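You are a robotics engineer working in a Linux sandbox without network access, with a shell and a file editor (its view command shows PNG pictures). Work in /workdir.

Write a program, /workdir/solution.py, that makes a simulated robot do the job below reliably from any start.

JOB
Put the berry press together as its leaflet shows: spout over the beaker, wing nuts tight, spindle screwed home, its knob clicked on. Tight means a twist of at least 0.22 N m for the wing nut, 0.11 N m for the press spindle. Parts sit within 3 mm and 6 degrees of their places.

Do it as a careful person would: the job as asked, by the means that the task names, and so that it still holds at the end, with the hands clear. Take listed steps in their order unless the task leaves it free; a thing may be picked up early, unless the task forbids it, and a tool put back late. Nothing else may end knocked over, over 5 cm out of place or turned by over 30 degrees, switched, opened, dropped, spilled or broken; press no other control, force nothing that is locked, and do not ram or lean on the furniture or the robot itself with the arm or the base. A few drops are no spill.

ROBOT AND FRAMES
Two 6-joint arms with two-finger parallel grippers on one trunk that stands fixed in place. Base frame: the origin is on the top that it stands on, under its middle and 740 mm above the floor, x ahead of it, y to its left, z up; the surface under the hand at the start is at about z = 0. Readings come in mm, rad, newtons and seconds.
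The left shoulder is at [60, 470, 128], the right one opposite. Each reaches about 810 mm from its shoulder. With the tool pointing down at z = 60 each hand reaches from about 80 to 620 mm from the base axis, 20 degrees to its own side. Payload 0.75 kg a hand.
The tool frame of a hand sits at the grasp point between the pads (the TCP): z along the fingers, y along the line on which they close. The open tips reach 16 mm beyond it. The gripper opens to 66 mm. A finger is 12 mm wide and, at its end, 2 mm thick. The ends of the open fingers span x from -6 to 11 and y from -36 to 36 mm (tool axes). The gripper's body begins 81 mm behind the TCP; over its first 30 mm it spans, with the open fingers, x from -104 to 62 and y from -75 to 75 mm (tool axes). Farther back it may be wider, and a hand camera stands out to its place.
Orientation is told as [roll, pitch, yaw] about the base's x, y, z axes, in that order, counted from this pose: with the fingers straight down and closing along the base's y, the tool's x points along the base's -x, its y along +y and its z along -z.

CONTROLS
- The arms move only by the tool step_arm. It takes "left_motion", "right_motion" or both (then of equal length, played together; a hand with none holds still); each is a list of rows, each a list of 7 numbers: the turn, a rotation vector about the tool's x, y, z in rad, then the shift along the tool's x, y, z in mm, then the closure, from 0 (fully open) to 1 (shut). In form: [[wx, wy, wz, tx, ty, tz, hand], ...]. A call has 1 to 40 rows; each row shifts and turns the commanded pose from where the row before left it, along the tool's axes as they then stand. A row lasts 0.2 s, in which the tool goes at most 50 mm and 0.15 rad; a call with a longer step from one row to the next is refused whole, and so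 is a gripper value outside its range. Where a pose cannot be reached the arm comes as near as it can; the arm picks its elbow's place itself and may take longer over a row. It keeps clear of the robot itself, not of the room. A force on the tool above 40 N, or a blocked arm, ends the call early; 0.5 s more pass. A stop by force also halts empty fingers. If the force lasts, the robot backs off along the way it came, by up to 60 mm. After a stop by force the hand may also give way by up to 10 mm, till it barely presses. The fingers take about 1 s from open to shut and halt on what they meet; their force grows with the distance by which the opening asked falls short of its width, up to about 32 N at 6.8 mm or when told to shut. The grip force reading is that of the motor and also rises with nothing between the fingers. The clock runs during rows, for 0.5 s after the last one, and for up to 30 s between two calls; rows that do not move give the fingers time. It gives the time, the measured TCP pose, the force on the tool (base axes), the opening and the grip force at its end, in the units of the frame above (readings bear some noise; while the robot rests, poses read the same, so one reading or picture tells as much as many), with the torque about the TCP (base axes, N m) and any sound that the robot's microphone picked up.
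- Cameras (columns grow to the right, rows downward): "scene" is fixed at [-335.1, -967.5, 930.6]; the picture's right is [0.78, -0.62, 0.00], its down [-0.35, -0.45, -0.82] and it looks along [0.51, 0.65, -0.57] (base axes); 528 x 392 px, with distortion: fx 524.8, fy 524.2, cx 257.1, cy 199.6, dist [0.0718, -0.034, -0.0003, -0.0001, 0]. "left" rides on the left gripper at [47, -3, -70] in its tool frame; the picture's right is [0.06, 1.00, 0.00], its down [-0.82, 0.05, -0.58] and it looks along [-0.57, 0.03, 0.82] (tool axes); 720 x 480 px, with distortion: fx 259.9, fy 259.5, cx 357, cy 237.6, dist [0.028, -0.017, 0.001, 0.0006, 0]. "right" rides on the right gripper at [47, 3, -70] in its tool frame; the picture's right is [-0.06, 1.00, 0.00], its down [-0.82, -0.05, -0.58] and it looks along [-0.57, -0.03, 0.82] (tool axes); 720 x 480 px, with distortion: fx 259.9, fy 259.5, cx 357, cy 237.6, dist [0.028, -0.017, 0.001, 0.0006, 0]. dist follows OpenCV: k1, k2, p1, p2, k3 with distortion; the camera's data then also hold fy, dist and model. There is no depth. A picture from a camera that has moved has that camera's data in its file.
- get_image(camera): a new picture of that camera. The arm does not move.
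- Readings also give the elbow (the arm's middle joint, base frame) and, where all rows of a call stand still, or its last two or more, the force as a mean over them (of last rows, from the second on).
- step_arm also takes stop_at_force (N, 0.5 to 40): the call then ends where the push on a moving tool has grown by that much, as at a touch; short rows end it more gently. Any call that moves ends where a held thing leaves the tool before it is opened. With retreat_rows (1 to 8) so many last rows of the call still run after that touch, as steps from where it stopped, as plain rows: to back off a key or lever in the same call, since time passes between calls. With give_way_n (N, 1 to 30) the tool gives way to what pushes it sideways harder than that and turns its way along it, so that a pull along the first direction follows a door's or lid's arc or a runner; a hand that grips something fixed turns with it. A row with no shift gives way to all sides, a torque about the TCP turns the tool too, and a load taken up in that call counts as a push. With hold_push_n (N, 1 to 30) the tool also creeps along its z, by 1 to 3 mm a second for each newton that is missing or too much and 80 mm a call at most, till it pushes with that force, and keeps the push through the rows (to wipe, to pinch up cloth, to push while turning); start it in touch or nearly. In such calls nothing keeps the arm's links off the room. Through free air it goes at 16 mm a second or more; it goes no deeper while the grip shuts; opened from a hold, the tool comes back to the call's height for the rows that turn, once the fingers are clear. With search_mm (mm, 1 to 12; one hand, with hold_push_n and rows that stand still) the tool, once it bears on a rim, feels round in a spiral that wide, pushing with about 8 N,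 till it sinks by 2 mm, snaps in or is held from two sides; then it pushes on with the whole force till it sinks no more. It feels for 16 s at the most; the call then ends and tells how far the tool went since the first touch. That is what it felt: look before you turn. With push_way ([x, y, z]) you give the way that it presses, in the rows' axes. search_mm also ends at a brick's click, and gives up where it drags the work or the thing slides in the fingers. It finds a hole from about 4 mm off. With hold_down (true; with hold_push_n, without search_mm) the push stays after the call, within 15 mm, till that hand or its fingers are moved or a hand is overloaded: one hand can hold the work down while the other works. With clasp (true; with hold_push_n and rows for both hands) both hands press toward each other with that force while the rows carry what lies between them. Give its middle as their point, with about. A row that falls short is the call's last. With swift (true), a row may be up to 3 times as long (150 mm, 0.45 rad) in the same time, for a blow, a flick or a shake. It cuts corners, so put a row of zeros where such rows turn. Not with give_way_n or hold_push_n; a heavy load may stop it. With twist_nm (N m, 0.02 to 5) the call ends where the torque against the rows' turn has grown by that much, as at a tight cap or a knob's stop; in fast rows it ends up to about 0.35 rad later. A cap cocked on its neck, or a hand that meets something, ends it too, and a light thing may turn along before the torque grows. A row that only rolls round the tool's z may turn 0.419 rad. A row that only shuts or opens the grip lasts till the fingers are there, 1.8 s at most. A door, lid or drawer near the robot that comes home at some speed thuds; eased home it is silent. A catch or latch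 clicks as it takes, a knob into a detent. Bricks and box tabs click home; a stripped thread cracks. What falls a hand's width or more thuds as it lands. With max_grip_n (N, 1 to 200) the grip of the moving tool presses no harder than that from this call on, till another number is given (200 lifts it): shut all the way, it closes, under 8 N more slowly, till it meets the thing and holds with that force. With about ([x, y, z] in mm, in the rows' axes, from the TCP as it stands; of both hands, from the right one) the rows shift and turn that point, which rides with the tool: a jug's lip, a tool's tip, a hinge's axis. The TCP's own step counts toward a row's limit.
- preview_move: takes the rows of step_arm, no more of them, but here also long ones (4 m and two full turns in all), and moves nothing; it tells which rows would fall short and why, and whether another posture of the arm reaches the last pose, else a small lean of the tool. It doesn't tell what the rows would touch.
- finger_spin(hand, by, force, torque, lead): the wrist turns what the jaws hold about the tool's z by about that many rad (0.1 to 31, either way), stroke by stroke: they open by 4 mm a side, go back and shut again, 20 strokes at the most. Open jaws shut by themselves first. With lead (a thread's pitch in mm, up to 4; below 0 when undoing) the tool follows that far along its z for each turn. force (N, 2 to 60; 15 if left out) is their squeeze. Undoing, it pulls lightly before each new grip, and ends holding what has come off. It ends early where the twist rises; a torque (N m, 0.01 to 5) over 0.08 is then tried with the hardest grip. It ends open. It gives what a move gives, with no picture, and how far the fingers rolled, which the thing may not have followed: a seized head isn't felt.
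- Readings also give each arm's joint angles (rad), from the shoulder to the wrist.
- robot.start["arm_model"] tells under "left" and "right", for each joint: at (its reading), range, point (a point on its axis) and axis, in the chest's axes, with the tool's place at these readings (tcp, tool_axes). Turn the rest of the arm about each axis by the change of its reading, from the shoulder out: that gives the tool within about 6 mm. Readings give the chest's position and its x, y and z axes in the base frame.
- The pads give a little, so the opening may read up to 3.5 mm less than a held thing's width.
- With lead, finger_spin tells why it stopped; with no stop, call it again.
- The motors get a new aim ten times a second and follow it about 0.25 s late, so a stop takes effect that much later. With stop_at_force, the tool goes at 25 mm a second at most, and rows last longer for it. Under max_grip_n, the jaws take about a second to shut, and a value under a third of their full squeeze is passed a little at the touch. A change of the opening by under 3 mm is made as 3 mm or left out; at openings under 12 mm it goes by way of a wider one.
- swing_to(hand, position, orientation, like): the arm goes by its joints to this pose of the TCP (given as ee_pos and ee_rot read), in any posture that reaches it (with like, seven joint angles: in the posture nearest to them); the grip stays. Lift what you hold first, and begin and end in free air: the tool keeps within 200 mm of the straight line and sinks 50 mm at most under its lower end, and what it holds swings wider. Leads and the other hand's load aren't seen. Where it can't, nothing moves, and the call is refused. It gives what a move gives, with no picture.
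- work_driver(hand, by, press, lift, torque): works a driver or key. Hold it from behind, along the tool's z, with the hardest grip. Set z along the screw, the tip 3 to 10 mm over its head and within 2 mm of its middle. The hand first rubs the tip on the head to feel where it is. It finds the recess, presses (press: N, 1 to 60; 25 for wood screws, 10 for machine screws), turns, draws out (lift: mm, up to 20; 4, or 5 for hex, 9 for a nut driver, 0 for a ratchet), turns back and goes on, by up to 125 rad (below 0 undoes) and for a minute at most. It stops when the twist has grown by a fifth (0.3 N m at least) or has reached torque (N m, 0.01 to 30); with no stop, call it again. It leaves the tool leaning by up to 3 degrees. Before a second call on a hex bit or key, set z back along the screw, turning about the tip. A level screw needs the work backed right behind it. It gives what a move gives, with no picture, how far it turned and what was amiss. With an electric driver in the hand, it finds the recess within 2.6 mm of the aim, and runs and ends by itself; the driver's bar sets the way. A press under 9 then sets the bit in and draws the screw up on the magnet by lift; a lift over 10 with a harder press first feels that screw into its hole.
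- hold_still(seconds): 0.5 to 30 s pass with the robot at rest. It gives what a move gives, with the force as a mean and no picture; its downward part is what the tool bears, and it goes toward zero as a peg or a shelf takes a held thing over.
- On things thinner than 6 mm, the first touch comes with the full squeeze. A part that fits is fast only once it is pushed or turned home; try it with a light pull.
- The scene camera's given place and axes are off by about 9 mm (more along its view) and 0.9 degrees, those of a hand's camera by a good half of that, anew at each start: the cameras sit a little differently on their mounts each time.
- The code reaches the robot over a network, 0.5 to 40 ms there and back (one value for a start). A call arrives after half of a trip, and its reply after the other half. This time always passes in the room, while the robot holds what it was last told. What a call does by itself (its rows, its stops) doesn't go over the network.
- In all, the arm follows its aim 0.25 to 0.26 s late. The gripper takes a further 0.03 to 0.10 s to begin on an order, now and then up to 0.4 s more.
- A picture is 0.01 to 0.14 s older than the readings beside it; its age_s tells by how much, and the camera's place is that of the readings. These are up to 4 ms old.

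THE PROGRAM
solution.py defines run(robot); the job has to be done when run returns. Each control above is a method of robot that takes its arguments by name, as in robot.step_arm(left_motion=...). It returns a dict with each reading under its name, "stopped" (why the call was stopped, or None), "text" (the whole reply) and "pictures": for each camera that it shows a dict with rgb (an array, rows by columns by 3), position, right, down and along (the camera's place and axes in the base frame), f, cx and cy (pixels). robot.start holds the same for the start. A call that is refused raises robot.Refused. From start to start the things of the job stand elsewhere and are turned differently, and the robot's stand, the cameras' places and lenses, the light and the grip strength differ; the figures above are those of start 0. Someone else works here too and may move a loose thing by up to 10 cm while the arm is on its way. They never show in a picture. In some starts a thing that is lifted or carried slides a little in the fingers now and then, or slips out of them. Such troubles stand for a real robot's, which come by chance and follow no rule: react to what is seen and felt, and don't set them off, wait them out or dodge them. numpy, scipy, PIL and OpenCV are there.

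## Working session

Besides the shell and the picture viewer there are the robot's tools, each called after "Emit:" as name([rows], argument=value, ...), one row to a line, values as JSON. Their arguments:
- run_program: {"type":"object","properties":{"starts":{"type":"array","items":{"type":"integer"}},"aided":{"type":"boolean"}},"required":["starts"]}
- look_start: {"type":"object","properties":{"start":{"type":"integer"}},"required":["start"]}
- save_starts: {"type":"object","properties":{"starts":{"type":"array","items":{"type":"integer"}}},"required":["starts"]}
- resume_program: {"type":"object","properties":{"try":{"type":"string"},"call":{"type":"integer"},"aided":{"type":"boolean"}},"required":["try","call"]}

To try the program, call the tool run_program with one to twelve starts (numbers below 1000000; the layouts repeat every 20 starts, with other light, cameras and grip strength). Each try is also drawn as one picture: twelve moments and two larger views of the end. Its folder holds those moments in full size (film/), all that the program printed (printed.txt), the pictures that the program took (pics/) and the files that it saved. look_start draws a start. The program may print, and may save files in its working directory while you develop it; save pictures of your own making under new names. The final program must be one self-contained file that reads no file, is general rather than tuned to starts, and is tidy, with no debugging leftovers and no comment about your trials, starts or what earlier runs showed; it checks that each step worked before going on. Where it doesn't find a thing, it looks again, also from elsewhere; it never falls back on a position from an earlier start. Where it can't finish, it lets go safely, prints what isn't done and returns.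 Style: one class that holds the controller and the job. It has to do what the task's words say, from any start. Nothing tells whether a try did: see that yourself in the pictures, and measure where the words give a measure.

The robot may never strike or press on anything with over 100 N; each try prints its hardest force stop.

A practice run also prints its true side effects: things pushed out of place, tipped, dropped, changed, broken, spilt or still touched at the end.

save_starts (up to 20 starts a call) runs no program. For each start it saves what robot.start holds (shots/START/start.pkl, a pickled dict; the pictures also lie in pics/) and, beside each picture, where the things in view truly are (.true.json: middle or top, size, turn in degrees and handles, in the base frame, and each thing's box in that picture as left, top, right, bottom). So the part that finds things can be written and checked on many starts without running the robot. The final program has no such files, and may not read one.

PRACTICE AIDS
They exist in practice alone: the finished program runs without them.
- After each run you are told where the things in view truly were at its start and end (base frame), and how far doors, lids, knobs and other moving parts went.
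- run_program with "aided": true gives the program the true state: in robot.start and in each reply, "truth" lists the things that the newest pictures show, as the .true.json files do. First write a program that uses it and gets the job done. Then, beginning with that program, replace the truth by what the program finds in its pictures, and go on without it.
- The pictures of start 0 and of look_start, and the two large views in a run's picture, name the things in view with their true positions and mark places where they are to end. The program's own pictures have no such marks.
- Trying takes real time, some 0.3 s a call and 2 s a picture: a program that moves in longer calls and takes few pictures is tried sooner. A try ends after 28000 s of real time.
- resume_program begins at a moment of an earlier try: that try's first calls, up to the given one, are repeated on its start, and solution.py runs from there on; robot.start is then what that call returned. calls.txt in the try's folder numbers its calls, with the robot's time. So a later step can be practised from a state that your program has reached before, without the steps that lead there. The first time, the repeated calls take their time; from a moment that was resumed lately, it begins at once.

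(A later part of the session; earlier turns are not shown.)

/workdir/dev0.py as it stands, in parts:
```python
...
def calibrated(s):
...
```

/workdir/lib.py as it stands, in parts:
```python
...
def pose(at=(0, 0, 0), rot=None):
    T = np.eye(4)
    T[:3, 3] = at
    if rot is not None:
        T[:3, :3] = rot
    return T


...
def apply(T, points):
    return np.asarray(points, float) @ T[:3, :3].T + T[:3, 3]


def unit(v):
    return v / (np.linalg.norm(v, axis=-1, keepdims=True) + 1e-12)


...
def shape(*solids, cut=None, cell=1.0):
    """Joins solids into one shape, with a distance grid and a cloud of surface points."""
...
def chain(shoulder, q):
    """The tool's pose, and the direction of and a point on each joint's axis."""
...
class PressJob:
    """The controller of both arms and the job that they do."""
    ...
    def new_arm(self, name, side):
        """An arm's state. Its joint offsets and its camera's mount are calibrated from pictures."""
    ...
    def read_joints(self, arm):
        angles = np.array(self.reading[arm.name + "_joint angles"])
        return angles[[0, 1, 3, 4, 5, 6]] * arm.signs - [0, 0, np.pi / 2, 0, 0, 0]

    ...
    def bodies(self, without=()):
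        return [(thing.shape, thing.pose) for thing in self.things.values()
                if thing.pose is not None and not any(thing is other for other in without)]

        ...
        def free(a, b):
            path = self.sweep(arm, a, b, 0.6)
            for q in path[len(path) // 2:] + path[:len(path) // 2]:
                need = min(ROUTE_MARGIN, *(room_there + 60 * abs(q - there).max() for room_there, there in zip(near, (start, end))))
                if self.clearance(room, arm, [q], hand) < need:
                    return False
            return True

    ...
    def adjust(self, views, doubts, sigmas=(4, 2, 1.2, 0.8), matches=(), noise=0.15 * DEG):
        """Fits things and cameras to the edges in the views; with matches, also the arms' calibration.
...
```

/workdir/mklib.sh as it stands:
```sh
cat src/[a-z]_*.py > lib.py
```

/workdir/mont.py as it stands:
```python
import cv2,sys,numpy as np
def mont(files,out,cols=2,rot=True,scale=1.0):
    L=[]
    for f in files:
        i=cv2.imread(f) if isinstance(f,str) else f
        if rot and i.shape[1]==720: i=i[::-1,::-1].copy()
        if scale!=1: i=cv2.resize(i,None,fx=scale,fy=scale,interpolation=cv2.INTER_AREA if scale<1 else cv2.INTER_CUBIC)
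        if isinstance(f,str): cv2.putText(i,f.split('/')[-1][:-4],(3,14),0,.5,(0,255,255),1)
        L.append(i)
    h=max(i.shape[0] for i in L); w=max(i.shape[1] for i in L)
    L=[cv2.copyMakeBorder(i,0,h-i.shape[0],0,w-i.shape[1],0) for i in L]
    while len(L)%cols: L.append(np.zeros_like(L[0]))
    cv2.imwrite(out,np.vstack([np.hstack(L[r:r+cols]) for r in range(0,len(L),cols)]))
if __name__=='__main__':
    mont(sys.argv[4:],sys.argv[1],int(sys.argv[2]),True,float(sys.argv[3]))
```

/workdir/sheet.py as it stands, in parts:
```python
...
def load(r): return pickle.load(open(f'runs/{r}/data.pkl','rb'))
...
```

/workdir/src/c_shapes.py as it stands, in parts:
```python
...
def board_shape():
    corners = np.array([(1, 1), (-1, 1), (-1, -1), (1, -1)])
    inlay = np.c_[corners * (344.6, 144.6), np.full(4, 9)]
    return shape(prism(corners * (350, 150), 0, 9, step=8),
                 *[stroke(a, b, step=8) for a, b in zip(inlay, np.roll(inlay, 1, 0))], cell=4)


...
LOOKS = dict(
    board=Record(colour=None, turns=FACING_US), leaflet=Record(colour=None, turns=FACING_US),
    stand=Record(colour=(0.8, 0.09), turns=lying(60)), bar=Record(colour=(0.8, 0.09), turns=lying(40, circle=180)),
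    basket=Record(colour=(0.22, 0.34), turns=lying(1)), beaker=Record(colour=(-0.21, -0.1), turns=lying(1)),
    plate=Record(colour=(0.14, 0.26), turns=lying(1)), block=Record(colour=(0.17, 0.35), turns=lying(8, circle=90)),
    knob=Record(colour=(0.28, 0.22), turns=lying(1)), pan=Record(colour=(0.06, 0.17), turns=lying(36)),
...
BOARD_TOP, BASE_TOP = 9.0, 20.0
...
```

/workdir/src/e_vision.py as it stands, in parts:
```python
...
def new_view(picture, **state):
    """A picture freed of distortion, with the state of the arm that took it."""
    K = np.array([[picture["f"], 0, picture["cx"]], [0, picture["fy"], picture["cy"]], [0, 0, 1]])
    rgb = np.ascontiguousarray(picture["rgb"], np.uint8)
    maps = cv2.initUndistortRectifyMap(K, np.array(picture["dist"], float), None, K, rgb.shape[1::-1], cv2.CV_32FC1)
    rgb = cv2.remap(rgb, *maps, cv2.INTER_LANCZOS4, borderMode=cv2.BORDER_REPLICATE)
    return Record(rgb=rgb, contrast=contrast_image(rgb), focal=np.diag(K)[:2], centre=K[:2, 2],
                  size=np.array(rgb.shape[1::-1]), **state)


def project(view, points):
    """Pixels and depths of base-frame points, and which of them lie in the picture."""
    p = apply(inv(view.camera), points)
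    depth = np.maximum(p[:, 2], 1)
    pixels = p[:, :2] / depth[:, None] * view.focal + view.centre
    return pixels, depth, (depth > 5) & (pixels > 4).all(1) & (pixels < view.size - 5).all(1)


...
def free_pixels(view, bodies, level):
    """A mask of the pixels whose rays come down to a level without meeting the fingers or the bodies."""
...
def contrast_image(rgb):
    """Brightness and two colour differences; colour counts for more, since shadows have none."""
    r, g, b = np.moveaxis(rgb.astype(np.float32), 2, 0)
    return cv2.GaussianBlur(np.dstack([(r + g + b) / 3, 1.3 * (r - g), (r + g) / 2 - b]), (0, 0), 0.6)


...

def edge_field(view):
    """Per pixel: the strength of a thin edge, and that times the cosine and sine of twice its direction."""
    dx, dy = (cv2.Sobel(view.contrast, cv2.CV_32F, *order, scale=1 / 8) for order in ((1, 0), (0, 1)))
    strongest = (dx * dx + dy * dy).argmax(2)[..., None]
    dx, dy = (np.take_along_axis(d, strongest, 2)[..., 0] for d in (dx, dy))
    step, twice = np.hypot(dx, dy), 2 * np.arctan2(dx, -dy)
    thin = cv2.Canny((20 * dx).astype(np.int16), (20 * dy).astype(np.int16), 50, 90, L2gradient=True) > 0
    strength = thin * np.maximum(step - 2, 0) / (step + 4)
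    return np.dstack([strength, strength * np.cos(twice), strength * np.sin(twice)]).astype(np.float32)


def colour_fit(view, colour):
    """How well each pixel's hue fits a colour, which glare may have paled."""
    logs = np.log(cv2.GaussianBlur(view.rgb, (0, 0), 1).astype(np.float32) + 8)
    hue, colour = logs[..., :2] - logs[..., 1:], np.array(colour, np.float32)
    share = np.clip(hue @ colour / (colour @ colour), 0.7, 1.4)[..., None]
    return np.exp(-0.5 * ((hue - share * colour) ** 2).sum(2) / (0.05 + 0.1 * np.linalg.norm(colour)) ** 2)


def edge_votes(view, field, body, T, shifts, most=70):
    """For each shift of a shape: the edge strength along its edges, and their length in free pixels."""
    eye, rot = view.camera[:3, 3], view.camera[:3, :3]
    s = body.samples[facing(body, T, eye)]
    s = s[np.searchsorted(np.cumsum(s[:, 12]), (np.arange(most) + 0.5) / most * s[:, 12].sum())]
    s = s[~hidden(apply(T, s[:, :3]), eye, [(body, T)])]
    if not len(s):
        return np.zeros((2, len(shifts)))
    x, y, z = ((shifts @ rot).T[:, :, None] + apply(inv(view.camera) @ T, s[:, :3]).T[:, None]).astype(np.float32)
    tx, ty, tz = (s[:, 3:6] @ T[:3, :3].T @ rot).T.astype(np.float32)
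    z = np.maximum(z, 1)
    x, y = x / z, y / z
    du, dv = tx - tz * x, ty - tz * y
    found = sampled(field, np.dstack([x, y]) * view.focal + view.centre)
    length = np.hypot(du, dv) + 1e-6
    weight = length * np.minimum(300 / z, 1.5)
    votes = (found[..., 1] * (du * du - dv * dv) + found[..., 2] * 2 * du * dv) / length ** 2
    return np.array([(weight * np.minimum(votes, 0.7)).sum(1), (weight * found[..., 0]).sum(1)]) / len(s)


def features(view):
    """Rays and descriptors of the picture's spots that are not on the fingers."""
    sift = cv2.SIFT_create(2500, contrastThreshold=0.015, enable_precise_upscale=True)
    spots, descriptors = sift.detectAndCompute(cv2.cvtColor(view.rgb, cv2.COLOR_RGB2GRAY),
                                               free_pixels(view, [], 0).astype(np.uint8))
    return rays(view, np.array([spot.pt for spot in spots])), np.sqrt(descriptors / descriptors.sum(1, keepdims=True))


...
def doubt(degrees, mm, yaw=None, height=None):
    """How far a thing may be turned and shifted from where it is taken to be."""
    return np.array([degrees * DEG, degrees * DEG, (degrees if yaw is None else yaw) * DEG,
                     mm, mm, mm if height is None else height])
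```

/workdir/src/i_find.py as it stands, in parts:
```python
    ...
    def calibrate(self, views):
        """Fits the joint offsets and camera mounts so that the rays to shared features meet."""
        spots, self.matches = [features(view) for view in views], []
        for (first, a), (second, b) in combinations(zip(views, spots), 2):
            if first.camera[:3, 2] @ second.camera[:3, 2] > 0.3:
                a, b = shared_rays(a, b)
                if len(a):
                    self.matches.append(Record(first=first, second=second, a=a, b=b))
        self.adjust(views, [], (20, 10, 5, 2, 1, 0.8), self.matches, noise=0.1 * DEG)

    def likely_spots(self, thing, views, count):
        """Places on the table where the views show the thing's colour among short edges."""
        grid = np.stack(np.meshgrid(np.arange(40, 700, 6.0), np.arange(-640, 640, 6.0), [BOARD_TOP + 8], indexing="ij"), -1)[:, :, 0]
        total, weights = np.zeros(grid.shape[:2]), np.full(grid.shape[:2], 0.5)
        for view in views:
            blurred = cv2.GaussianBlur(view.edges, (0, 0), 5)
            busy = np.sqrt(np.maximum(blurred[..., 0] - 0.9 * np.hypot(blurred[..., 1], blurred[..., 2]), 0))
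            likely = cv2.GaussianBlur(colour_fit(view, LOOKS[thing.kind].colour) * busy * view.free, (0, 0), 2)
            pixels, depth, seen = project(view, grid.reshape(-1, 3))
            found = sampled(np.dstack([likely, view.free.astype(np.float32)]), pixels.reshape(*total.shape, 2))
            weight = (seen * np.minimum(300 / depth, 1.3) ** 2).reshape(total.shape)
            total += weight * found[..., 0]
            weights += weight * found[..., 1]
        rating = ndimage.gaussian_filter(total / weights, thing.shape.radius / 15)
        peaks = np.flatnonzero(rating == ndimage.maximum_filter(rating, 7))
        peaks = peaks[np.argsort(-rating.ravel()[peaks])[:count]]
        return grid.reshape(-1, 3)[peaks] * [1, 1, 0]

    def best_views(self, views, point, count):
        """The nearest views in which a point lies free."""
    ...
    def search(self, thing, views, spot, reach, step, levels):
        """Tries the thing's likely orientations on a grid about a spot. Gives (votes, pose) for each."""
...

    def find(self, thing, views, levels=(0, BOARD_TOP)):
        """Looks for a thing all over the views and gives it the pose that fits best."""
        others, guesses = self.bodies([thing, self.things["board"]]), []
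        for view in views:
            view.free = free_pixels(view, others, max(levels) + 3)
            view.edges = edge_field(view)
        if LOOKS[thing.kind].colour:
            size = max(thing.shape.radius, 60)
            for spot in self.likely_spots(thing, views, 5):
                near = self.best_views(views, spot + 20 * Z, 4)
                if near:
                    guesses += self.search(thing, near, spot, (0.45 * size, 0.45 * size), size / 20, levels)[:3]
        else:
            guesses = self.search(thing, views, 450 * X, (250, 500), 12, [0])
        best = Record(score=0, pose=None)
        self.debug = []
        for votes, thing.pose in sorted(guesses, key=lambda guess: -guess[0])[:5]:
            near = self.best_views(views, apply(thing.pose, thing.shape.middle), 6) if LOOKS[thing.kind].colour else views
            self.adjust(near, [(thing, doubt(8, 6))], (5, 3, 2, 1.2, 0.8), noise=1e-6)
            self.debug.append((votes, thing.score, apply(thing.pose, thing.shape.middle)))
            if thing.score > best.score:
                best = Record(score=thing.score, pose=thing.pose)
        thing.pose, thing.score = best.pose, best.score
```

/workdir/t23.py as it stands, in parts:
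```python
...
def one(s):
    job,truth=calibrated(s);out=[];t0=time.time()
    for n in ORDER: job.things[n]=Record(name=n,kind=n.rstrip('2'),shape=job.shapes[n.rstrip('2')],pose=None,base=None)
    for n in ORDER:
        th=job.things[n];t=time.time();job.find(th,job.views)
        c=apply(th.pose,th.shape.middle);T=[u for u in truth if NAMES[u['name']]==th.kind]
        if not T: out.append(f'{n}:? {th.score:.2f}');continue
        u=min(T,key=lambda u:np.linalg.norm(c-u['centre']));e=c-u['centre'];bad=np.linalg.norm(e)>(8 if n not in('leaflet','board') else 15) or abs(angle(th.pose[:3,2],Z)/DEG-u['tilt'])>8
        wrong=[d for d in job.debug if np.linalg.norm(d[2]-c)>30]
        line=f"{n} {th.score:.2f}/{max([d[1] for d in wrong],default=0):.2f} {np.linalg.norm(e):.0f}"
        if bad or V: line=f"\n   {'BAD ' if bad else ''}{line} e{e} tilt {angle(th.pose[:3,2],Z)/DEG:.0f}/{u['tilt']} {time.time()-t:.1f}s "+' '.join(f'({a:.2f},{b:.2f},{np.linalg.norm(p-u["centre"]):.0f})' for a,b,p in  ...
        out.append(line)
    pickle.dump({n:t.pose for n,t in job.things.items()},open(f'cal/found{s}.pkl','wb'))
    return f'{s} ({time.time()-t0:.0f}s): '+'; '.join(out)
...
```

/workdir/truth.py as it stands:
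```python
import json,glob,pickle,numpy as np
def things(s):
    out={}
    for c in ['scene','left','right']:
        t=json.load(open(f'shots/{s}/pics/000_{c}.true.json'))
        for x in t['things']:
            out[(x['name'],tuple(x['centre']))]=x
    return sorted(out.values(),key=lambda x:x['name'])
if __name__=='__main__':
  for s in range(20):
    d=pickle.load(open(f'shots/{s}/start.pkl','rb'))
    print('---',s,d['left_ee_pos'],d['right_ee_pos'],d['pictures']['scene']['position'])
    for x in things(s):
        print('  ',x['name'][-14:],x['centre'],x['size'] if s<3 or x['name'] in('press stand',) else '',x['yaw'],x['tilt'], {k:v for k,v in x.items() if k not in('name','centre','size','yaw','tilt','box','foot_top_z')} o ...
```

```bash
cd /workdir; python3 - <<'E'
p='src/c_shapes.py';s=open(p).read()
s=s.replace("corners * (344.6, 144.6)","corners * (144.6, 344.6)").replace("corners * (350, 150)","corners * (150, 350)")
open(p,'w').write(s)
p='src/i_find.py';s=open(p).read()
a=s.index('    def find(self')
s=s[:a]+'''    def rate(self, thing, views):
        """Refines a guessed pose. Rates it by the edges that were found and by the colour within them."""
        colour = LOOKS[thing.kind].colour
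        if colour:
            views = self.best_views(views, apply(thing.pose, thing.shape.middle), 6)
        self.adjust(views, [(thing, doubt(8, 6))], (5, 3, 2, 1.2, 0.8), noise=1e-6)
        skin, normals = apply(thing.pose, thing.shape.skin), thing.shape.normals @ thing.pose[:3, :3].T
        fits = [0.0]
        for view in views if colour else ():
            pixels, _, seen = project(view, skin)
            seen &= (normals * unit(view.camera[:3, 3] - skin)).sum(1) > 0.5
            u, v = pixels[seen].round().astype(int).T
            fits += list(colour_fit(view.hue[v, u], colour)[view.free[v, u]])
        self.cf=np.mean(fits)
        return thing.score * (min(0.5 + np.mean(fits), 1) if colour else 1)

    def find(self, thing, views, levels=(0, BOARD_TOP)):
        """Looks for a thing all over the views, gives it the pose that fits best and returns its rating."""
        others = self.bodies([thing, self.things["board"]])
        for view in views:
            view.free = free_pixels(view, others, max(levels) + 3)
        size, best = max(thing.shape.radius, 60), Record(rating=0, pose=None)
        self.debug = []
        for spot in self.likely_spots(thing, views, 8) if LOOKS[thing.kind].colour else [450 * X]:
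            if LOOKS[thing.kind].colour:
                near = self.best_views(views, spot + 20 * Z, 4)
                guesses = self.search(thing, near, spot, (0.45 * size,) * 2, size / 20, levels) if near else []
            else:
                guesses = self.search(thing, views, spot, (250, 500), 12, [0])
            for votes, thing.pose in guesses[:4]:
                if votes > 0.1:
                    rating = self.rate(thing, views)
                    self.debug.append((votes, thing.score, self.cf, rating, apply(thing.pose, thing.shape.middle),spot))
                    if rating > best.rating:
                        best = Record(rating=rating, pose=thing.pose)
            if best.rating > 0.5:
                break
        thing.pose = best.pose
        return best.rating
'''
s=s.replace("colour_fit(view, LOOKS[thing.kind].colour)","colour_fit(view.hue, LOOKS[thing.kind].colour)")
s=s.replace('''        spots, self.matches = [features(view) for view in views], []
''','''        spots, self.matches = [features(view) for view in views], []
''')
open(p,'w').write(s)
p='src/e_vision.py';s=open(p).read()
a=s.index('def colour_fit');b=s.index('def edge_votes')
s=s[:a]+'''def hue_image(rgb):
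    logs = np.log(cv2.GaussianBlur(rgb, (0, 0), 1).astype(np.float32) + 8)
    return logs[..., :2] - logs[..., 1:]


def colour_fit(hue, colour):
    """How well hues fit a colour, which glare may have paled."""
    colour = np.array(colour, np.float32)
    share = np.clip(hue @ colour / (colour @ colour), 0.7, 1.4)[..., None]
    return np.exp(-0.5 * ((hue - share * colour) ** 2).sum(-1) / float(0.05 + 0.1 * np.linalg.norm(colour)) ** 2)


'''+s[b:]
s=s.replace('''    return Record(rgb=rgb, contrast=contrast_image(rgb), focal''','''    contrast = contrast_image(rgb)
    return Record(rgb=rgb, contrast=contrast, hue=hue_image(rgb), edges=edge_field(contrast), focal''')
s=s.replace("def edge_field(view):","def edge_field(contrast):").replace("cv2.Sobel(view.contrast,","cv2.Sobel(contrast,")
open(p,'w').write(s)
p='t23.py';s=open(p).read()
s=s.replace("job.find(th,job.views)\n","r=job.find(th,job.views)\n        if th.pose is None: out.append(f'\\n   BAD {n} none\\n');continue\n").replace("d[2]-c","d[4]-c").replace("{n} {th.score:.2f}/{max([d[1] for","{n} {r:.2f}/{max([d[3] for").replace("""f'({a:.2f},{b:.2f},{np.linalg.norm(p-u["centre"]):.0f})' for a,b,p in job.debug""","""f'({a:.2f},{b:.2f},c{cf:.2f},{np.linalg.norm(p-u["centre"]):.0f},s{np.linalg.norm((q-u["centre"])[:2]):.0f})' for a,b,cf,_,p,q in job.debug[:10]""")
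open(p,'w').write(s)
E
sh mklib.sh; python3 t23.py v 0 2
```

```text
0 (86s): 
   board 0.61/0.00 1 e[ 0.49  0.08 -0.69] tilt 0/0 9.1s (0.31,0.61,c0.00,1,s126) (0.25,0.61,c0.00,1,s126) (0.23,0.61,c0.00,1,s126) (0.20,0.28,c0.00,6,s126); 
   leaflet 0.70/0.00 5 e[ 1.37 -0.35  4.43] tilt 1/0 9.1s (0.33,0.68,c0.00,4,s296) (0.31,0.70,c0.00,5,s296) (0.28,0.57,c0.00,8,s296) (0.24,0.69,c0.00,4,s296); 
   stand 0.61/0.42 1 e[-0.34  0.97  1.04] tilt 0/0 4.7s (0.21,0.60,c0.73,1,s21) (0.16,0.42,c0.55,60,s21) (0.15,0.28,c0.57,56,s21) (0.13,0.61,c0.87,1,s21); 
   BAD bar 0.39/0.23 94 e[ 0.2  94.37  2.05] tilt 2/0 12.2s (0.20,0.38,c0.61,94,s64) (0.18,0.39,c0.62,94,s64) (0.17,0.38,c0.61,94,s64) (0.13,0.38,c0.61,94,s64) (0.11,0.24,c0.00,355,s352) (0.10,0.17,c0.00,383,s352) (0.14,0.34,c0.00,961,s956) (0.13,0.37,c0.00,959,s956) (0.13,0.21,c0.00,992,s956) (0.12,0.23,c0.00,985,s956); 
   basket 0.64/0.00 3 e[-0.57  0.64  2.62] tilt 0/0 1.2s (0.15,0.64,c0.87,3,s11); 
   beaker 0.75/0.00 2 e[ 1.62 -0.04  1.34] tilt 1/0 1.3s (0.34,0.75,c0.84,2,s5) (0.28,0.75,c0.83,2,s5) (0.26,0.75,c0.84,2,s5); 
   plate 0.65/0.23 2 e[-1.24  0.4   2.13] tilt 1/0 1.6s (0.10,0.23,c0.81,568,s561) (0.25,0.65,c0.73,2,s14) (0.14,0.63,c0.78,3,s14) (0.11,0.64,c0.76,2,s14); 
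   block 0.74/0.00 2 e[ 1.38 -0.09  2.08] tilt 1/0 1.6s (0.33,0.74,c0.98,2,s13) (0.26,0.74,c0.98,2,s13) (0.19,0.74,c0.98,2,s13) (0.19,0.74,c0.98,2,s13); 
   knob 0.61/0.00 2 e[-0.24  1.39  0.76] tilt 1/0 1.2s (0.31,0.60,c0.88,2,s15) (0.29,0.61,c0.88,2,s15) (0.25,0.60,c0.88,2,s15); 
   pan 0.69/0.00 1 e[0.29 0.16 0.93] tilt 0/0 2.3s (0.26,0.69,c0.97,1,s37) (0.22,0.68,c0.97,1,s37) (0.22,0.69,c0.97,1,s37) (0.21,0.57,c0.97,4,s37); 
   disc 0.75/0.00 1 e[0.55 0.27 1.03] tilt 0/0 1.6s (0.37,0.75,c0.92,1,s1) (0.34,0.75,c0.92,1,s1) (0.32,0.60,c0.93,2,s1); 
   nut 0.61/0.00 2 e[0.63 0.58 1.65] tilt 89/90 2.9s (0.17,0.60,c0.93,2,s6) (0.14,0.60,c0.93,2,s6) (0.14,0.61,c0.93,2,s6) (0.12,0.60,c0.94,2,s6); 
   nut2 0.42/0.34 8 e[-3.03  5.32  4.89] tilt 77/72 14.4s (0.11,0.28,c0.12,28,s4) (0.11,0.42,c0.59,8,s4) (0.11,0.22,c0.16,27,s4) (0.11,0.35,c0.40,17,s4) (0.13,0.35,c0.10,793,s805) (0.12,0.42,c0.29,793,s805) (0.12,0.33,c0.18,828,s805) (0.11,0.32,c0.15,784,s805); 
   spindle 0.46/0.33 2 e[1.43 0.65 1.32] tilt 79/80 22.6s (0.16,0.45,c0.85,3,s3) (0.15,0.45,c0.85,3,s3) (0.14,0.45,c0.85,2,s3) (0.13,0.46,c0.82,2,s3) (0.13,0.31,c0.79,501,s511) (0.12,0.26,c0.85,519,s511) (0.12,0.26,c0.85,516,s511) (0.12,0.33,c0.70,490,s511)
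2 (85s): 
   board 0.49/0.30 6 e[ 1.06 -4.78 -3.48] tilt 1/0 10.4s (0.25,0.49,c0.00,6,s125) (0.19,0.49,c0.00,6,s125) (0.18,0.47,c0.00,5,s125) (0.15,0.30,c0.00,510,s125); 
   leaflet 0.61/0.00 3 e[ 0.54 -2.52 -0.69] tilt 1/0 9.2s (0.32,0.61,c0.00,3,s274) (0.31,0.61,c0.00,3,s274) (0.26,0.53,c0.00,11,s274) (0.24,0.61,c0.00,3,s274); 
   stand 0.51/0.00 4 e[ 2.54 -2.74 -0.05] tilt 1/1 3.5s (0.25,0.51,c0.82,4,s11) (0.21,0.51,c0.82,4,s11) (0.16,0.50,c0.82,4,s11) (0.15,0.51,c0.82,4,s11); 
   BAD bar 0.39/0.30 26 e[ 0.43 25.74  1.97] tilt 4/5 10.3s (0.18,0.39,c0.67,26,s59) (0.18,0.33,c0.42,95,s59) (0.13,0.33,c0.42,95,s59) (0.11,0.39,c0.68,26,s59) (0.20,0.50,c0.00,693,s709) (0.20,0.54,c0.00,689,s709) (0.18,0.38,c0.00,713,s709) (0.14,0.38,c0.00,700,s709) (0.22,0.33,c0.00,510,s466) (0.21,0.33,c0.00,509,s466); 
   basket 0.63/0.00 2 e[ 1.43 -0.8   0.13] tilt 0/0 1.4s (0.17,0.62,c0.87,2,s20) (0.11,0.63,c0.88,2,s20); 
   beaker 0.69/0.00 6 e[ 0.47 -5.39  1.75] tilt 16/16 1.7s (0.31,0.68,c0.93,6,s14) (0.29,0.69,c0.94,6,s14) (0.21,0.68,c0.94,6,s14); 
   plate 0.60/0.00 1 e[0.95 0.76 0.27] tilt 1/0 1.9s (0.27,0.60,c0.88,1,s10) (0.17,0.60,c0.88,1,s10) (0.13,0.60,c0.88,1,s10); 
   block 0.68/0.00 4 e[-0.79 -3.78 -0.02] tilt 1/0 2.4s (0.27,0.68,c0.98,4,s8) (0.25,0.68,c0.98,4,s8) (0.21,0.68,c0.98,4,s8) (0.19,0.68,c0.98,4,s8); 
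   knob 0.59/0.00 3 e[ 2.52  0.1  -0.5 ] tilt 1/0 1.7s (0.26,0.59,c0.83,3,s19) (0.23,0.59,c0.83,3,s19) (0.22,0.59,c0.83,3,s19); 
   pan 0.62/0.00 3 e[-0.38 -3.41 -0.54] tilt 1/0 3.4s (0.18,0.54,c0.95,1,s42) (0.18,0.62,c0.95,3,s42) (0.17,0.54,c0.95,8,s42) (0.17,0.62,c0.95,3,s42); 
   disc 0.76/0.00 4 e[ 1.47 -3.35  0.69] tilt 0/0 2.3s (0.37,0.76,c0.90,4,s4) (0.34,0.76,c0.89,4,s4) (0.33,0.62,c0.88,4,s4); 
   nut 0.68/0.00 2 e[2.02 0.17 1.13] tilt 91/90 4.2s (0.22,0.68,c0.92,2,s1) (0.20,0.68,c0.92,2,s1) (0.18,0.68,c0.92,2,s1) (0.16,0.68,c0.92,2,s1); 
   nut2 0.67/0.00 2 e[ 1.97 -0.62  0.81] tilt 89/90 4.2s (0.24,0.67,c0.95,2,s4) (0.20,0.67,c0.95,2,s4) (0.18,0.67,c0.95,2,s4) (0.15,0.67,c0.95,2,s4); 
   spindle 0.49/0.24 4 e[-0.98 -4.09 -0.18] tilt 70/71 28.2s (0.13,0.49,c0.83,4,s26) (0.13,0.49,c0.84,4,s26) (0.12,0.49,c0.82,4,s26) (0.12,0.49,c0.83,4,s26) (0.11,0.24,c0.52,478,s443) (0.11,0.25,c0.43,458,s443) (0.10,0.21,c0.57,440,s443)
```

```bash
cd /workdir; python3 - <<'E'
p='src/i_find.py';s=open(p).read()
s=s.replace("size, best = max(thing.shape.radius, 60), Record","size, best = max(thing.shape.radius, 40), Record").replace("(0.45 * size,) * 2, size / 20, levels)","(0.7 * size,) * 2, max(size / 22, 3), levels)").replace("best.rating > 0.5:","best.rating > 0.44:")
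open(p,'w').write(s)
E
sh mklib.sh; nohup python3 t23.py q $(seq 0 19) > v/find.txt 2>&1 &
sleep 570; cat /workdir/v/find.txt
```

```text
0 (81s): board 0.61/0.00 1; leaflet 0.70/0.00 5; stand 0.61/0.42 1; bar 0.74/0.00 2; basket 0.64/0.00 3; beaker 0.75/0.00 2; plate 0.64/0.24 2; block 0.74/0.00 2; knob 0.61/0.00 2; pan 0.69/0.00 1; disc 0.76/0.00 1; nut 0.61/0.00 2; 
   BAD nut2 0.32/0.30 737 e[-151.32  721.02   -7.24] tilt 92/90 21.2s (0.12,0.28,c0.20,284,s304) (0.11,0.34,c0.37,304,s304) (0.10,0.23,c0.17,287,s304) (0.13,0.40,c0.28,737,s745) (0.12,0.32,c0.18,768,s745) (0.12,0.35,c0.18,770,s745) (0.12,0.33,c0.13,727,s745)
; spindle 0.46/0.00 2
1 (81s): board 0.56/0.32 9; leaflet 0.59/0.00 12; stand 0.53/0.00 7; bar 0.68/0.00 7; 
   BAD basket 0.62/0.00 8 e[ 4.31 -6.81 -2.18] tilt 0/0 1.7s (0.20,0.62,c0.79,8,s33) (0.12,0.61,c0.80,8,s33)
; beaker 0.67/0.00 8; 
   BAD plate 0.58/0.00 9 e[ 3.35 -7.6  -1.9 ] tilt 1/0 1.4s (0.27,0.58,c0.77,9,s11) (0.15,0.58,c0.77,9,s11) (0.11,0.58,c0.77,9,s11)
; 
   BAD block 0.62/0.00 8 e[ 7.99 -1.89  0.57] tilt 1/0 2.0s (0.24,0.62,c0.77,8,s17) (0.22,0.62,c0.77,8,s17) (0.15,0.62,c0.77,8,s17) (0.13,0.62,c0.77,8,s17)
; knob 0.60/0.00 7; pan 0.60/0.00 7; disc 0.66/0.00 6; nut 0.59/0.00 6; nut2 0.60/0.00 6; 
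   BAD spindle none

2 (50s): board 0.49/0.30 6; leaflet 0.61/0.00 3; stand 0.51/0.00 4; bar 0.68/0.00 2; basket 0.62/0.00 2; beaker 0.68/0.00 6; plate 0.60/0.00 1; block 0.68/0.00 4; knob 0.59/0.00 3; pan 0.62/0.00 3; disc 0.75/0.00 4; nut 0.68/0.00 2; nut2 0.67/0.00 2; spindle 0.49/0.00 4
3 (50s): board 0.57/0.00 4; leaflet 0.59/0.00 8; stand 0.55/0.35 3; bar 0.73/0.00 3; basket 0.63/0.00 3; beaker 0.64/0.00 5; plate 0.58/0.00 3; block 0.69/0.00 5; knob 0.53/0.00 3; pan 0.62/0.00 4; disc 0.68/0.00 4; nut 0.60/0.00 4; nut2 0.64/0.00 3; spindle 0.45/0.00 5
4 (97s): board 0.62/0.25 3; leaflet 0.61/0.00 9; stand 0.60/0.43 2; bar 0.70/0.00 3; basket 0.65/0.00 3; beaker 0.58/0.00 2; plate 0.65/0.00 4; block 0.72/0.00 3; knob 0.61/0.00 4; pan 0.66/0.00 2; disc 0.72/0.00 1; nut 0.63/0.00 3; nut2 0.63/0.00 3; spindle 0.43/0.28 2
5 (97s): board 0.58/0.34 2; leaflet 0.60/0.00 10; stand 0.57/0.38 1; bar 0.71/0.00 0; basket 0.61/0.00 1; beaker 0.63/0.00 3; plate 0.59/0.00 1; block 0.66/0.00 2; 
   BAD knob 0.47/0.00 2 e[ 0.98 -0.2  -1.51] tilt 5/14 1.9s (0.27,0.46,c0.92,2,s18) (0.26,0.46,c0.92,2,s18) (0.26,0.47,c0.92,2,s18)
; pan 0.66/0.00 2; disc 0.72/0.00 2; nut 0.58/0.00 2; nut2 0.65/0.00 1; spindle 0.42/0.18 3
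6 (93s): board 0.63/0.23 3; leaflet 0.64/0.00 9; stand 0.60/0.28 2; bar 0.72/0.00 2; basket 0.66/0.00 3; beaker 0.68/0.00 4; plate 0.64/0.00 2; block 0.71/0.00 4; knob 0.61/0.00 3; pan 0.68/0.00 3; disc 0.66/0.00 3; nut 0.66/0.00 1; nut2 0.69/0.00 2; 
   BAD spindle 0.44/0.24 545 e[ 196.41 -508.68  -12.97] tilt 88/98 28.0s (0.11,0.59,c0.20,545,s516) (0.11,0.27,c0.37,552,s516) (0.10,0.28,c0.35,552,s516) (0.10,0.60,c0.23,545,s516)

7 (86s): board 0.61/0.00 4; 
   BAD leaflet 0.63/0.00 18 e[-4.51 17.14  3.93] tilt 0/0 11.2s (0.28,0.57,c0.00,11,s374) (0.27,0.63,c0.00,18,s374) (0.23,0.55,c0.00,9,s374) (0.22,0.63,c0.00,18,s374)
; stand 0.59/0.43 4; bar 0.76/0.00 5; basket 0.63/0.00 6; beaker 0.75/0.00 8; 
   BAD plate 0.64/0.00 8 e[5.   4.82 4.22] tilt 1/0 2.0s (0.32,0.64,c0.89,8,s23) (0.17,0.64,c0.90,8,s23) (0.13,0.55,c0.88,9,s23)
; 
   BAD block 0.62/0.00 9 e[-5.42  6.61  3.92] tilt 3/0 2.5s (0.19,0.62,c0.80,9,s18) (0.19,0.62,c0.80,9,s18) (0.14,0.62,c0.80,9,s18) (0.13,0.62,c0.80,9,s18)
; knob 0.57/0.00 5; 
   BAD pan 0.70/0.00 8 e[-4.31  6.43  2.77] tilt 0/0 4.7s (0.31,0.70,c0.95,8,s43) (0.29,0.70,c0.95,8,s43) (0.27,0.61,c0.95,5,s43) (0.27,0.70,c0.95,8,s43)
; disc 0.74/0.00 4; nut 0.66/0.00 1; nut2 0.61/0.00 7; 
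   BAD spindle none

8 (109s): board 0.58/0.00 2; leaflet 0.57/0.00 4; stand 0.49/0.26 2; bar 0.72/0.00 4; basket 0.65/0.00 3; beaker 0.60/0.00 3; plate 0.65/0.00 4; block 0.57/0.00 4; knob 0.57/0.00 3; pan 0.51/0.22 3; disc 0.60/0.00 2; nut 0.61/0.00 4; nut2 0.69/0.00 4; spindle 0.43/0.25 3
9 (81s): board 0.56/0.00 12; leaflet 0.61/0.00 12; 
   BAD stand 0.56/0.00 13 e[12.53  1.07 -1.07] tilt 0/0 8.0s (0.23,0.56,c0.75,13,s32) (0.16,0.56,c0.75,13,s32) (0.16,0.56,c0.75,13,s32) (0.13,0.28,c0.73,17,s32)
; 
   BAD bar 0.73/0.00 13 e[13.04 -0.21 -0.29] tilt 2/0 5.0s (0.38,0.73,c0.83,13,s64) (0.22,0.73,c0.83,13,s64) (0.20,0.73,c0.83,13,s64) (0.15,0.73,c0.83,13,s64)
; 
   BAD basket 0.67/0.00 13 e[13.46 -0.1   0.74] tilt 0/0 2.0s (0.18,0.67,c0.70,13,s26) (0.11,0.67,c0.70,13,s26)
; 
   BAD beaker 0.61/0.00 11 e[10.76  0.94 -0.75] tilt 1/0 1.9s (0.30,0.61,c0.79,11,s12) (0.27,0.61,c0.80,11,s12) (0.23,0.61,c0.79,11,s12)
; 
   BAD plate 0.62/0.00 15 e[14.53 -0.21 -0.61] tilt 12/12 2.2s (0.24,0.61,c0.65,15,s14) (0.16,0.61,c0.65,15,s14) (0.14,0.62,c0.65,15,s14)
; 
   BAD block 0.64/0.00 11 e[11.17  1.75  0.85] tilt 2/0 2.7s (0.25,0.64,c0.97,11,s26) (0.21,0.64,c0.97,11,s26) (0.16,0.64,c0.97,11,s26) (0.15,0.64,c0.97,11,s26)
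; 
   BAD knob 0.62/0.00 14 e[13.79 -0.5  -1.42] tilt 0/0 1.8s (0.24,0.62,c0.77,14,s11) (0.23,0.62,c0.77,14,s11) (0.21,0.62,c0.77,14,s11)
; 
   BAD pan 0.53/0.00 11 e[11.42  1.3  -0.24] tilt 1/0 10.9s (0.27,0.53,c0.94,11,s21) (0.26,0.53,c0.94,11,s21) (0.26,0.45,c0.94,14,s21) (0.25,0.43,c0.93,12,s21)
; 
   BAD disc 0.63/0.00 11 e[10.72  1.3  -1.63] tilt 0/0 2.5s (0.37,0.63,c0.78,11,s15) (0.34,0.62,c0.77,11,s15) (0.30,0.49,c0.78,8,s15)
; 
   BAD nut 0.64/0.00 13 e[12.57 -0.56 -0.74] tilt 91/90 4.9s (0.24,0.64,c0.77,13,s14) (0.20,0.64,c0.77,13,s14) (0.19,0.63,c0.77,13,s14) (0.16,0.63,c0.78,13,s14)
; 
   BAD nut2 0.57/0.00 13 e[12.97  0.51 -0.99] tilt 132/132 4.9s (0.21,0.57,c0.86,13,s8) (0.18,0.50,c0.83,11,s8) (0.15,0.57,c0.86,13,s8) (0.13,0.44,c0.80,9,s8)
; 
   BAD spindle 0.49/0.00 11 e[11.12  0.66 -0.46] tilt 71/71 6.5s (0.12,0.48,c0.71,11,s32) (0.12,0.48,c0.71,11,s32) (0.11,0.49,c0.71,11,s32) (0.11,0.48,c0.70,11,s32)

10 (60s): board 0.57/0.00 3; leaflet 0.65/0.00 6; stand 0.57/0.37 3; bar 0.67/0.00 1; basket 0.57/0.00 3; beaker 0.72/0.00 5; plate 0.57/0.00 2; block 0.77/0.00 5; knob 0.58/0.00 1; pan 0.69/0.26 3; disc 0.70/0.00 4; nut 0.62/0.00 2; nut2 0.60/0.00 3; spindle 0.53/0.00 4
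11 (94s): board 0.56/0.00 2; leaflet 0.58/0.00 7; stand 0.55/0.37 2; bar 0.67/0.00 2; basket 0.65/0.00 2; beaker 0.61/0.00 4; plate 0.66/0.00 2; block 0.65/0.25 4; knob 0.61/0.00 1; pan 0.57/0.21 2; disc 0.55/0.00 3; nut 0.59/0.00 3; nut2 0.56/0.00 2; 
   BAD spindle 0.35/0.33 685 e[-139.59 -670.39  -13.25] tilt 89/78 30.2s (0.14,0.45,c0.22,674,s674) (0.13,0.39,c0.22,674,s674) (0.12,0.45,c0.24,675,s674) (0.12,0.37,c0.24,675,s674) (0.13,0.54,c0.15,685,s673) (0.12,0.52,c0.18,685,s673) (0.12,0.50,c0.17,685,s673) (0.11,0.36,c0.18,686,s673) (0.11,0.31,c0.17,642,s678)
```

```bash
cd /workdir; cat > t25.py <<'E'
from dev0 import *
for s in range(20):
    st=pickle.load(open(f'shots/{s}/start.pkl','rb'));job=PressJob.__new__(PressJob);job.robot=Record(start=st);job.reading=st
    print(s,st['chest position'],np.round(st['chest axes'][0],3),[np.array(st[n+'_ee_pos'])-chain(a.shoulder,job.read_joints(a))[0][:3,3] for n,a in (('left',job.new_arm('left',1)),('right',job.new_arm('right',-1)))])
E
python3 t25.py; sed -n '/^12 /,$p' v/find.txt | cut -c1-330
```

```text
0 [-0.2, -0.2, 128.0] [1. 0. 0.] [array([0.07, 0.28, 0.83]), array([ 0.1 , -0.2 , -0.06])]
1 [0.2, 0.2, 128.0] [1. 0. 0.] [array([ 0.17, -0.14,  0.31]), array([-0.06,  0.06, -0.08])]
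2 [0.0, -0.1, 128.1] [1. 0. 0.] [array([ 0.03, -0.17,  0.72]), array([ 0.05, -0.26, -0.16])]
3 [-0.2, 0.1, 128.0] [1. 0. 0.] [array([0.24, 0.14, 0.17]), array([ 0.24, -0.04,  0.07])]
4 [0.0, -0.1, 127.7] [1. 0. 0.] [array([-0.13,  0.1 , -0.26]), array([0.47, 0.06, 0.43])]
5 [-0.1, -0.1, 128.0] [1. 0. 0.] [array([ 0.18, -0.17,  0.31]), array([0.33, 0.03, 0.73])]
6 [-0.1, 0.1, 128.0] [1. 0. 0.] [array([-0.37,  0.24,  0.33]), array([ 0.2 , -0.13,  0.5 ])]
7 [-0.1, -0.1, 128.0] [1. 0. 0.] [array([-0.26, -0.06,  0.  ]), array([ 0.42, -0.02,  0.08])]
8 [0.0, 0.0, 128.0] [1. 0. 0.] [array([0.16, 0.35, 0.3 ]), array([0.03, 0.32, 0.15])]
9 [-0.1, 0.0, 128.1] [1. 0. 0.] [array([0.67, 0.28, 0.11]), array([ 0.19, -0.21,  0.34])]
10 [-0.1, 0.0, 128.0] [1. 0. 0.] [array([-0.1 ,  0.16,  0.52]), array([-0.12,  0.32,  0.06])]
11 [0.1, 0.1, 127.9] [1. 0. 0.] [array([0.08, 0.15, 0.17]), array([0.11, 0.2 , 0.2 ])]
12 [0.2, 0.2, 127.9] [1. 0. 0.] [array([0.27, 0.11, 0.08]), array([ 0.01,  0.03, -0.18])]
13 [-0.1, -0.0, 127.9] [1. 0. 0.] [array([-0.36, -0.32,  0.53]), array([-0.09,  0.28, -0.4 ])]
14 [0.0, 0.1, 128.0] [1. 0. 0.] [array([-0.02,  0.57,  0.32]), array([ 0.14, -0.15,  0.38])]
15 [-0.0, 0.1, 128.0] [1. 0. 0.] [array([-0.11,  0.2 ,  0.57]), array([ 0.02, -0.08,  0.11])]
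16 [-0.1, 0.0, 128.1] [1. 0. 0.] [array([-0.21,  0.12,  0.27]), array([ 0.29,  0.03, -0.31])]
17 [-0.1, 0.1, 128.1] [1. 0. 0.] [array([0.44, 0.16, 0.35]), array([ 0.05, -0.11,  0.46])]
18 [-0.1, 0.2, 128.1] [1. 0. 0.] [array([-0.17, -0.1 ,  0.59]), array([ 0.03,  0.38, -0.26])]
19 [-0.0, 0.0, 128.0] [1. 0. 0.] [array([-0.02,  0.08, -0.21]), array([-0.08, -0.15,  0.36])]
```

```bash
cd /workdir; sleep 200; sed -n '/^12 /,$p' v/find.txt | cut -c1-420 | grep -v -E "BAD .* 0\.[5-7][0-9]/0\.[0-4]. (8|9|1[0-9]) " | grep -v '^; $'; cat > t26.py <<'E'
from dev0 import *
from mont import mont
out=[]
for s,n,k in ((0,'nut',0),(6,'spindle',0),(11,'spindle',0)):
    job,truth=calibrated(s);t=[t for t in truth if n in t['name'].split()[-1]]
    t=max(t,key=lambda t:t['centre'][0]);c=np.array(t['centre'])
    for v in job.views: v.free=free_pixels(v,[],12)
    for v in job.best_views(job.views,c,7):
        u,w=project(v,[c])[0][0].astype(int);im=cv2.copyMakeBorder(v.rgb[...,::-1],50,50,50,50,0)[w:w+100,u:u+100];out.append(im[::-1,::-1])
    while len(out)%7: out.append(np.zeros_like(out[0]))
mont(out,'v/m.png',7,False,2)
E
python3 t26.py
```

```text
12 (84s): board 0.61/0.00 3; leaflet 0.62/0.00 10; stand 0.59/0.00 3; bar 0.70/0.00 2; basket 0.63/0.00 3; beaker 0.64/0.00 3; plate 0.60/0.22 3; block 0.72/0.30 4; knob 0.61/0.00 2; pan 0.63/0.22 4; disc 0.58/0.00 3; nut 0.62/0.00 1; nut2 0.64/0.00 2; spindle 0.44/0.20 5
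13 (101s): board 0.46/0.22 7; leaflet 0.60/0.00 9; stand 0.52/0.00 7; bar 0.72/0.00 5; basket 0.64/0.00 6; 
; plate 0.63/0.00 5; block 0.67/0.00 8; 
   BAD knob 0.49/0.00 504 e[ -2.91 503.67  -9.87] tilt 9/0 1.9s (0.38,0.55,c0.40,504,s515) (0.38,0.52,c0.39,505,s515) (0.36,0.54,c0.41,503,s515)
; pan 0.60/0.00 7; 
   BAD disc none
; nut 0.59/0.00 7; nut2 0.58/0.00 6; 
   BAD spindle 0.28/0.00 806 e[-105.55 -799.28   -2.99] tilt 79/80 35.8s (0.11,0.41,c0.20,806,s781)

14 (66s): board 0.56/0.23 4; leaflet 0.62/0.00 8; stand 0.58/0.40 6; bar 0.71/0.00 6; basket 0.59/0.00 6; beaker 0.62/0.00 5; plate 0.62/0.00 7; block 0.70/0.00 7; knob 0.62/0.00 4; pan 0.62/0.00 6; disc 0.71/0.00 5; nut 0.62/0.00 5; nut2 0.64/0.00 6; spindle 0.46/0.00 7
15 (76s): board 0.60/0.00 5; leaflet 0.59/0.00 8; stand 0.55/0.38 5; bar 0.68/0.30 3; basket 0.61/0.00 4; beaker 0.70/0.00 8; plate 0.58/0.00 3; block 0.67/0.00 7; knob 0.55/0.00 4; pan 0.64/0.25 7; disc 0.70/0.00 6; nut 0.62/0.00 4; nut2 0.60/0.00 5; spindle 0.48/0.00 8
16 (120s): board 0.56/0.22 4; leaflet 0.58/0.00 6; stand 0.56/0.00 3; bar 0.72/0.00 4; basket 0.66/0.00 4; beaker 0.62/0.00 2; 
   BAD plate 0.30/0.00 276 e[  6.57 275.29 -10.11] tilt 4/0 2.9s (0.13,0.30,c0.73,276,s280) (0.11,0.30,c0.72,277,s280) (0.11,0.30,c0.73,275,s280)
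; block 0.70/0.00 5; knob 0.62/0.00 1; 
   BAD pan 0.52/0.00 32 e[-31.64  -3.55   0.15] tilt 0/0 21.4s (0.12,0.52,c0.81,32,s100) (0.11,0.52,c0.81,32,s100) (0.11,0.52,c0.78,32,s100) (0.11,0.52,c0.81,32,s100)
; disc 0.46/0.00 5; nut 0.63/0.00 3; nut2 0.65/0.31 3; 
   BAD spindle none
```

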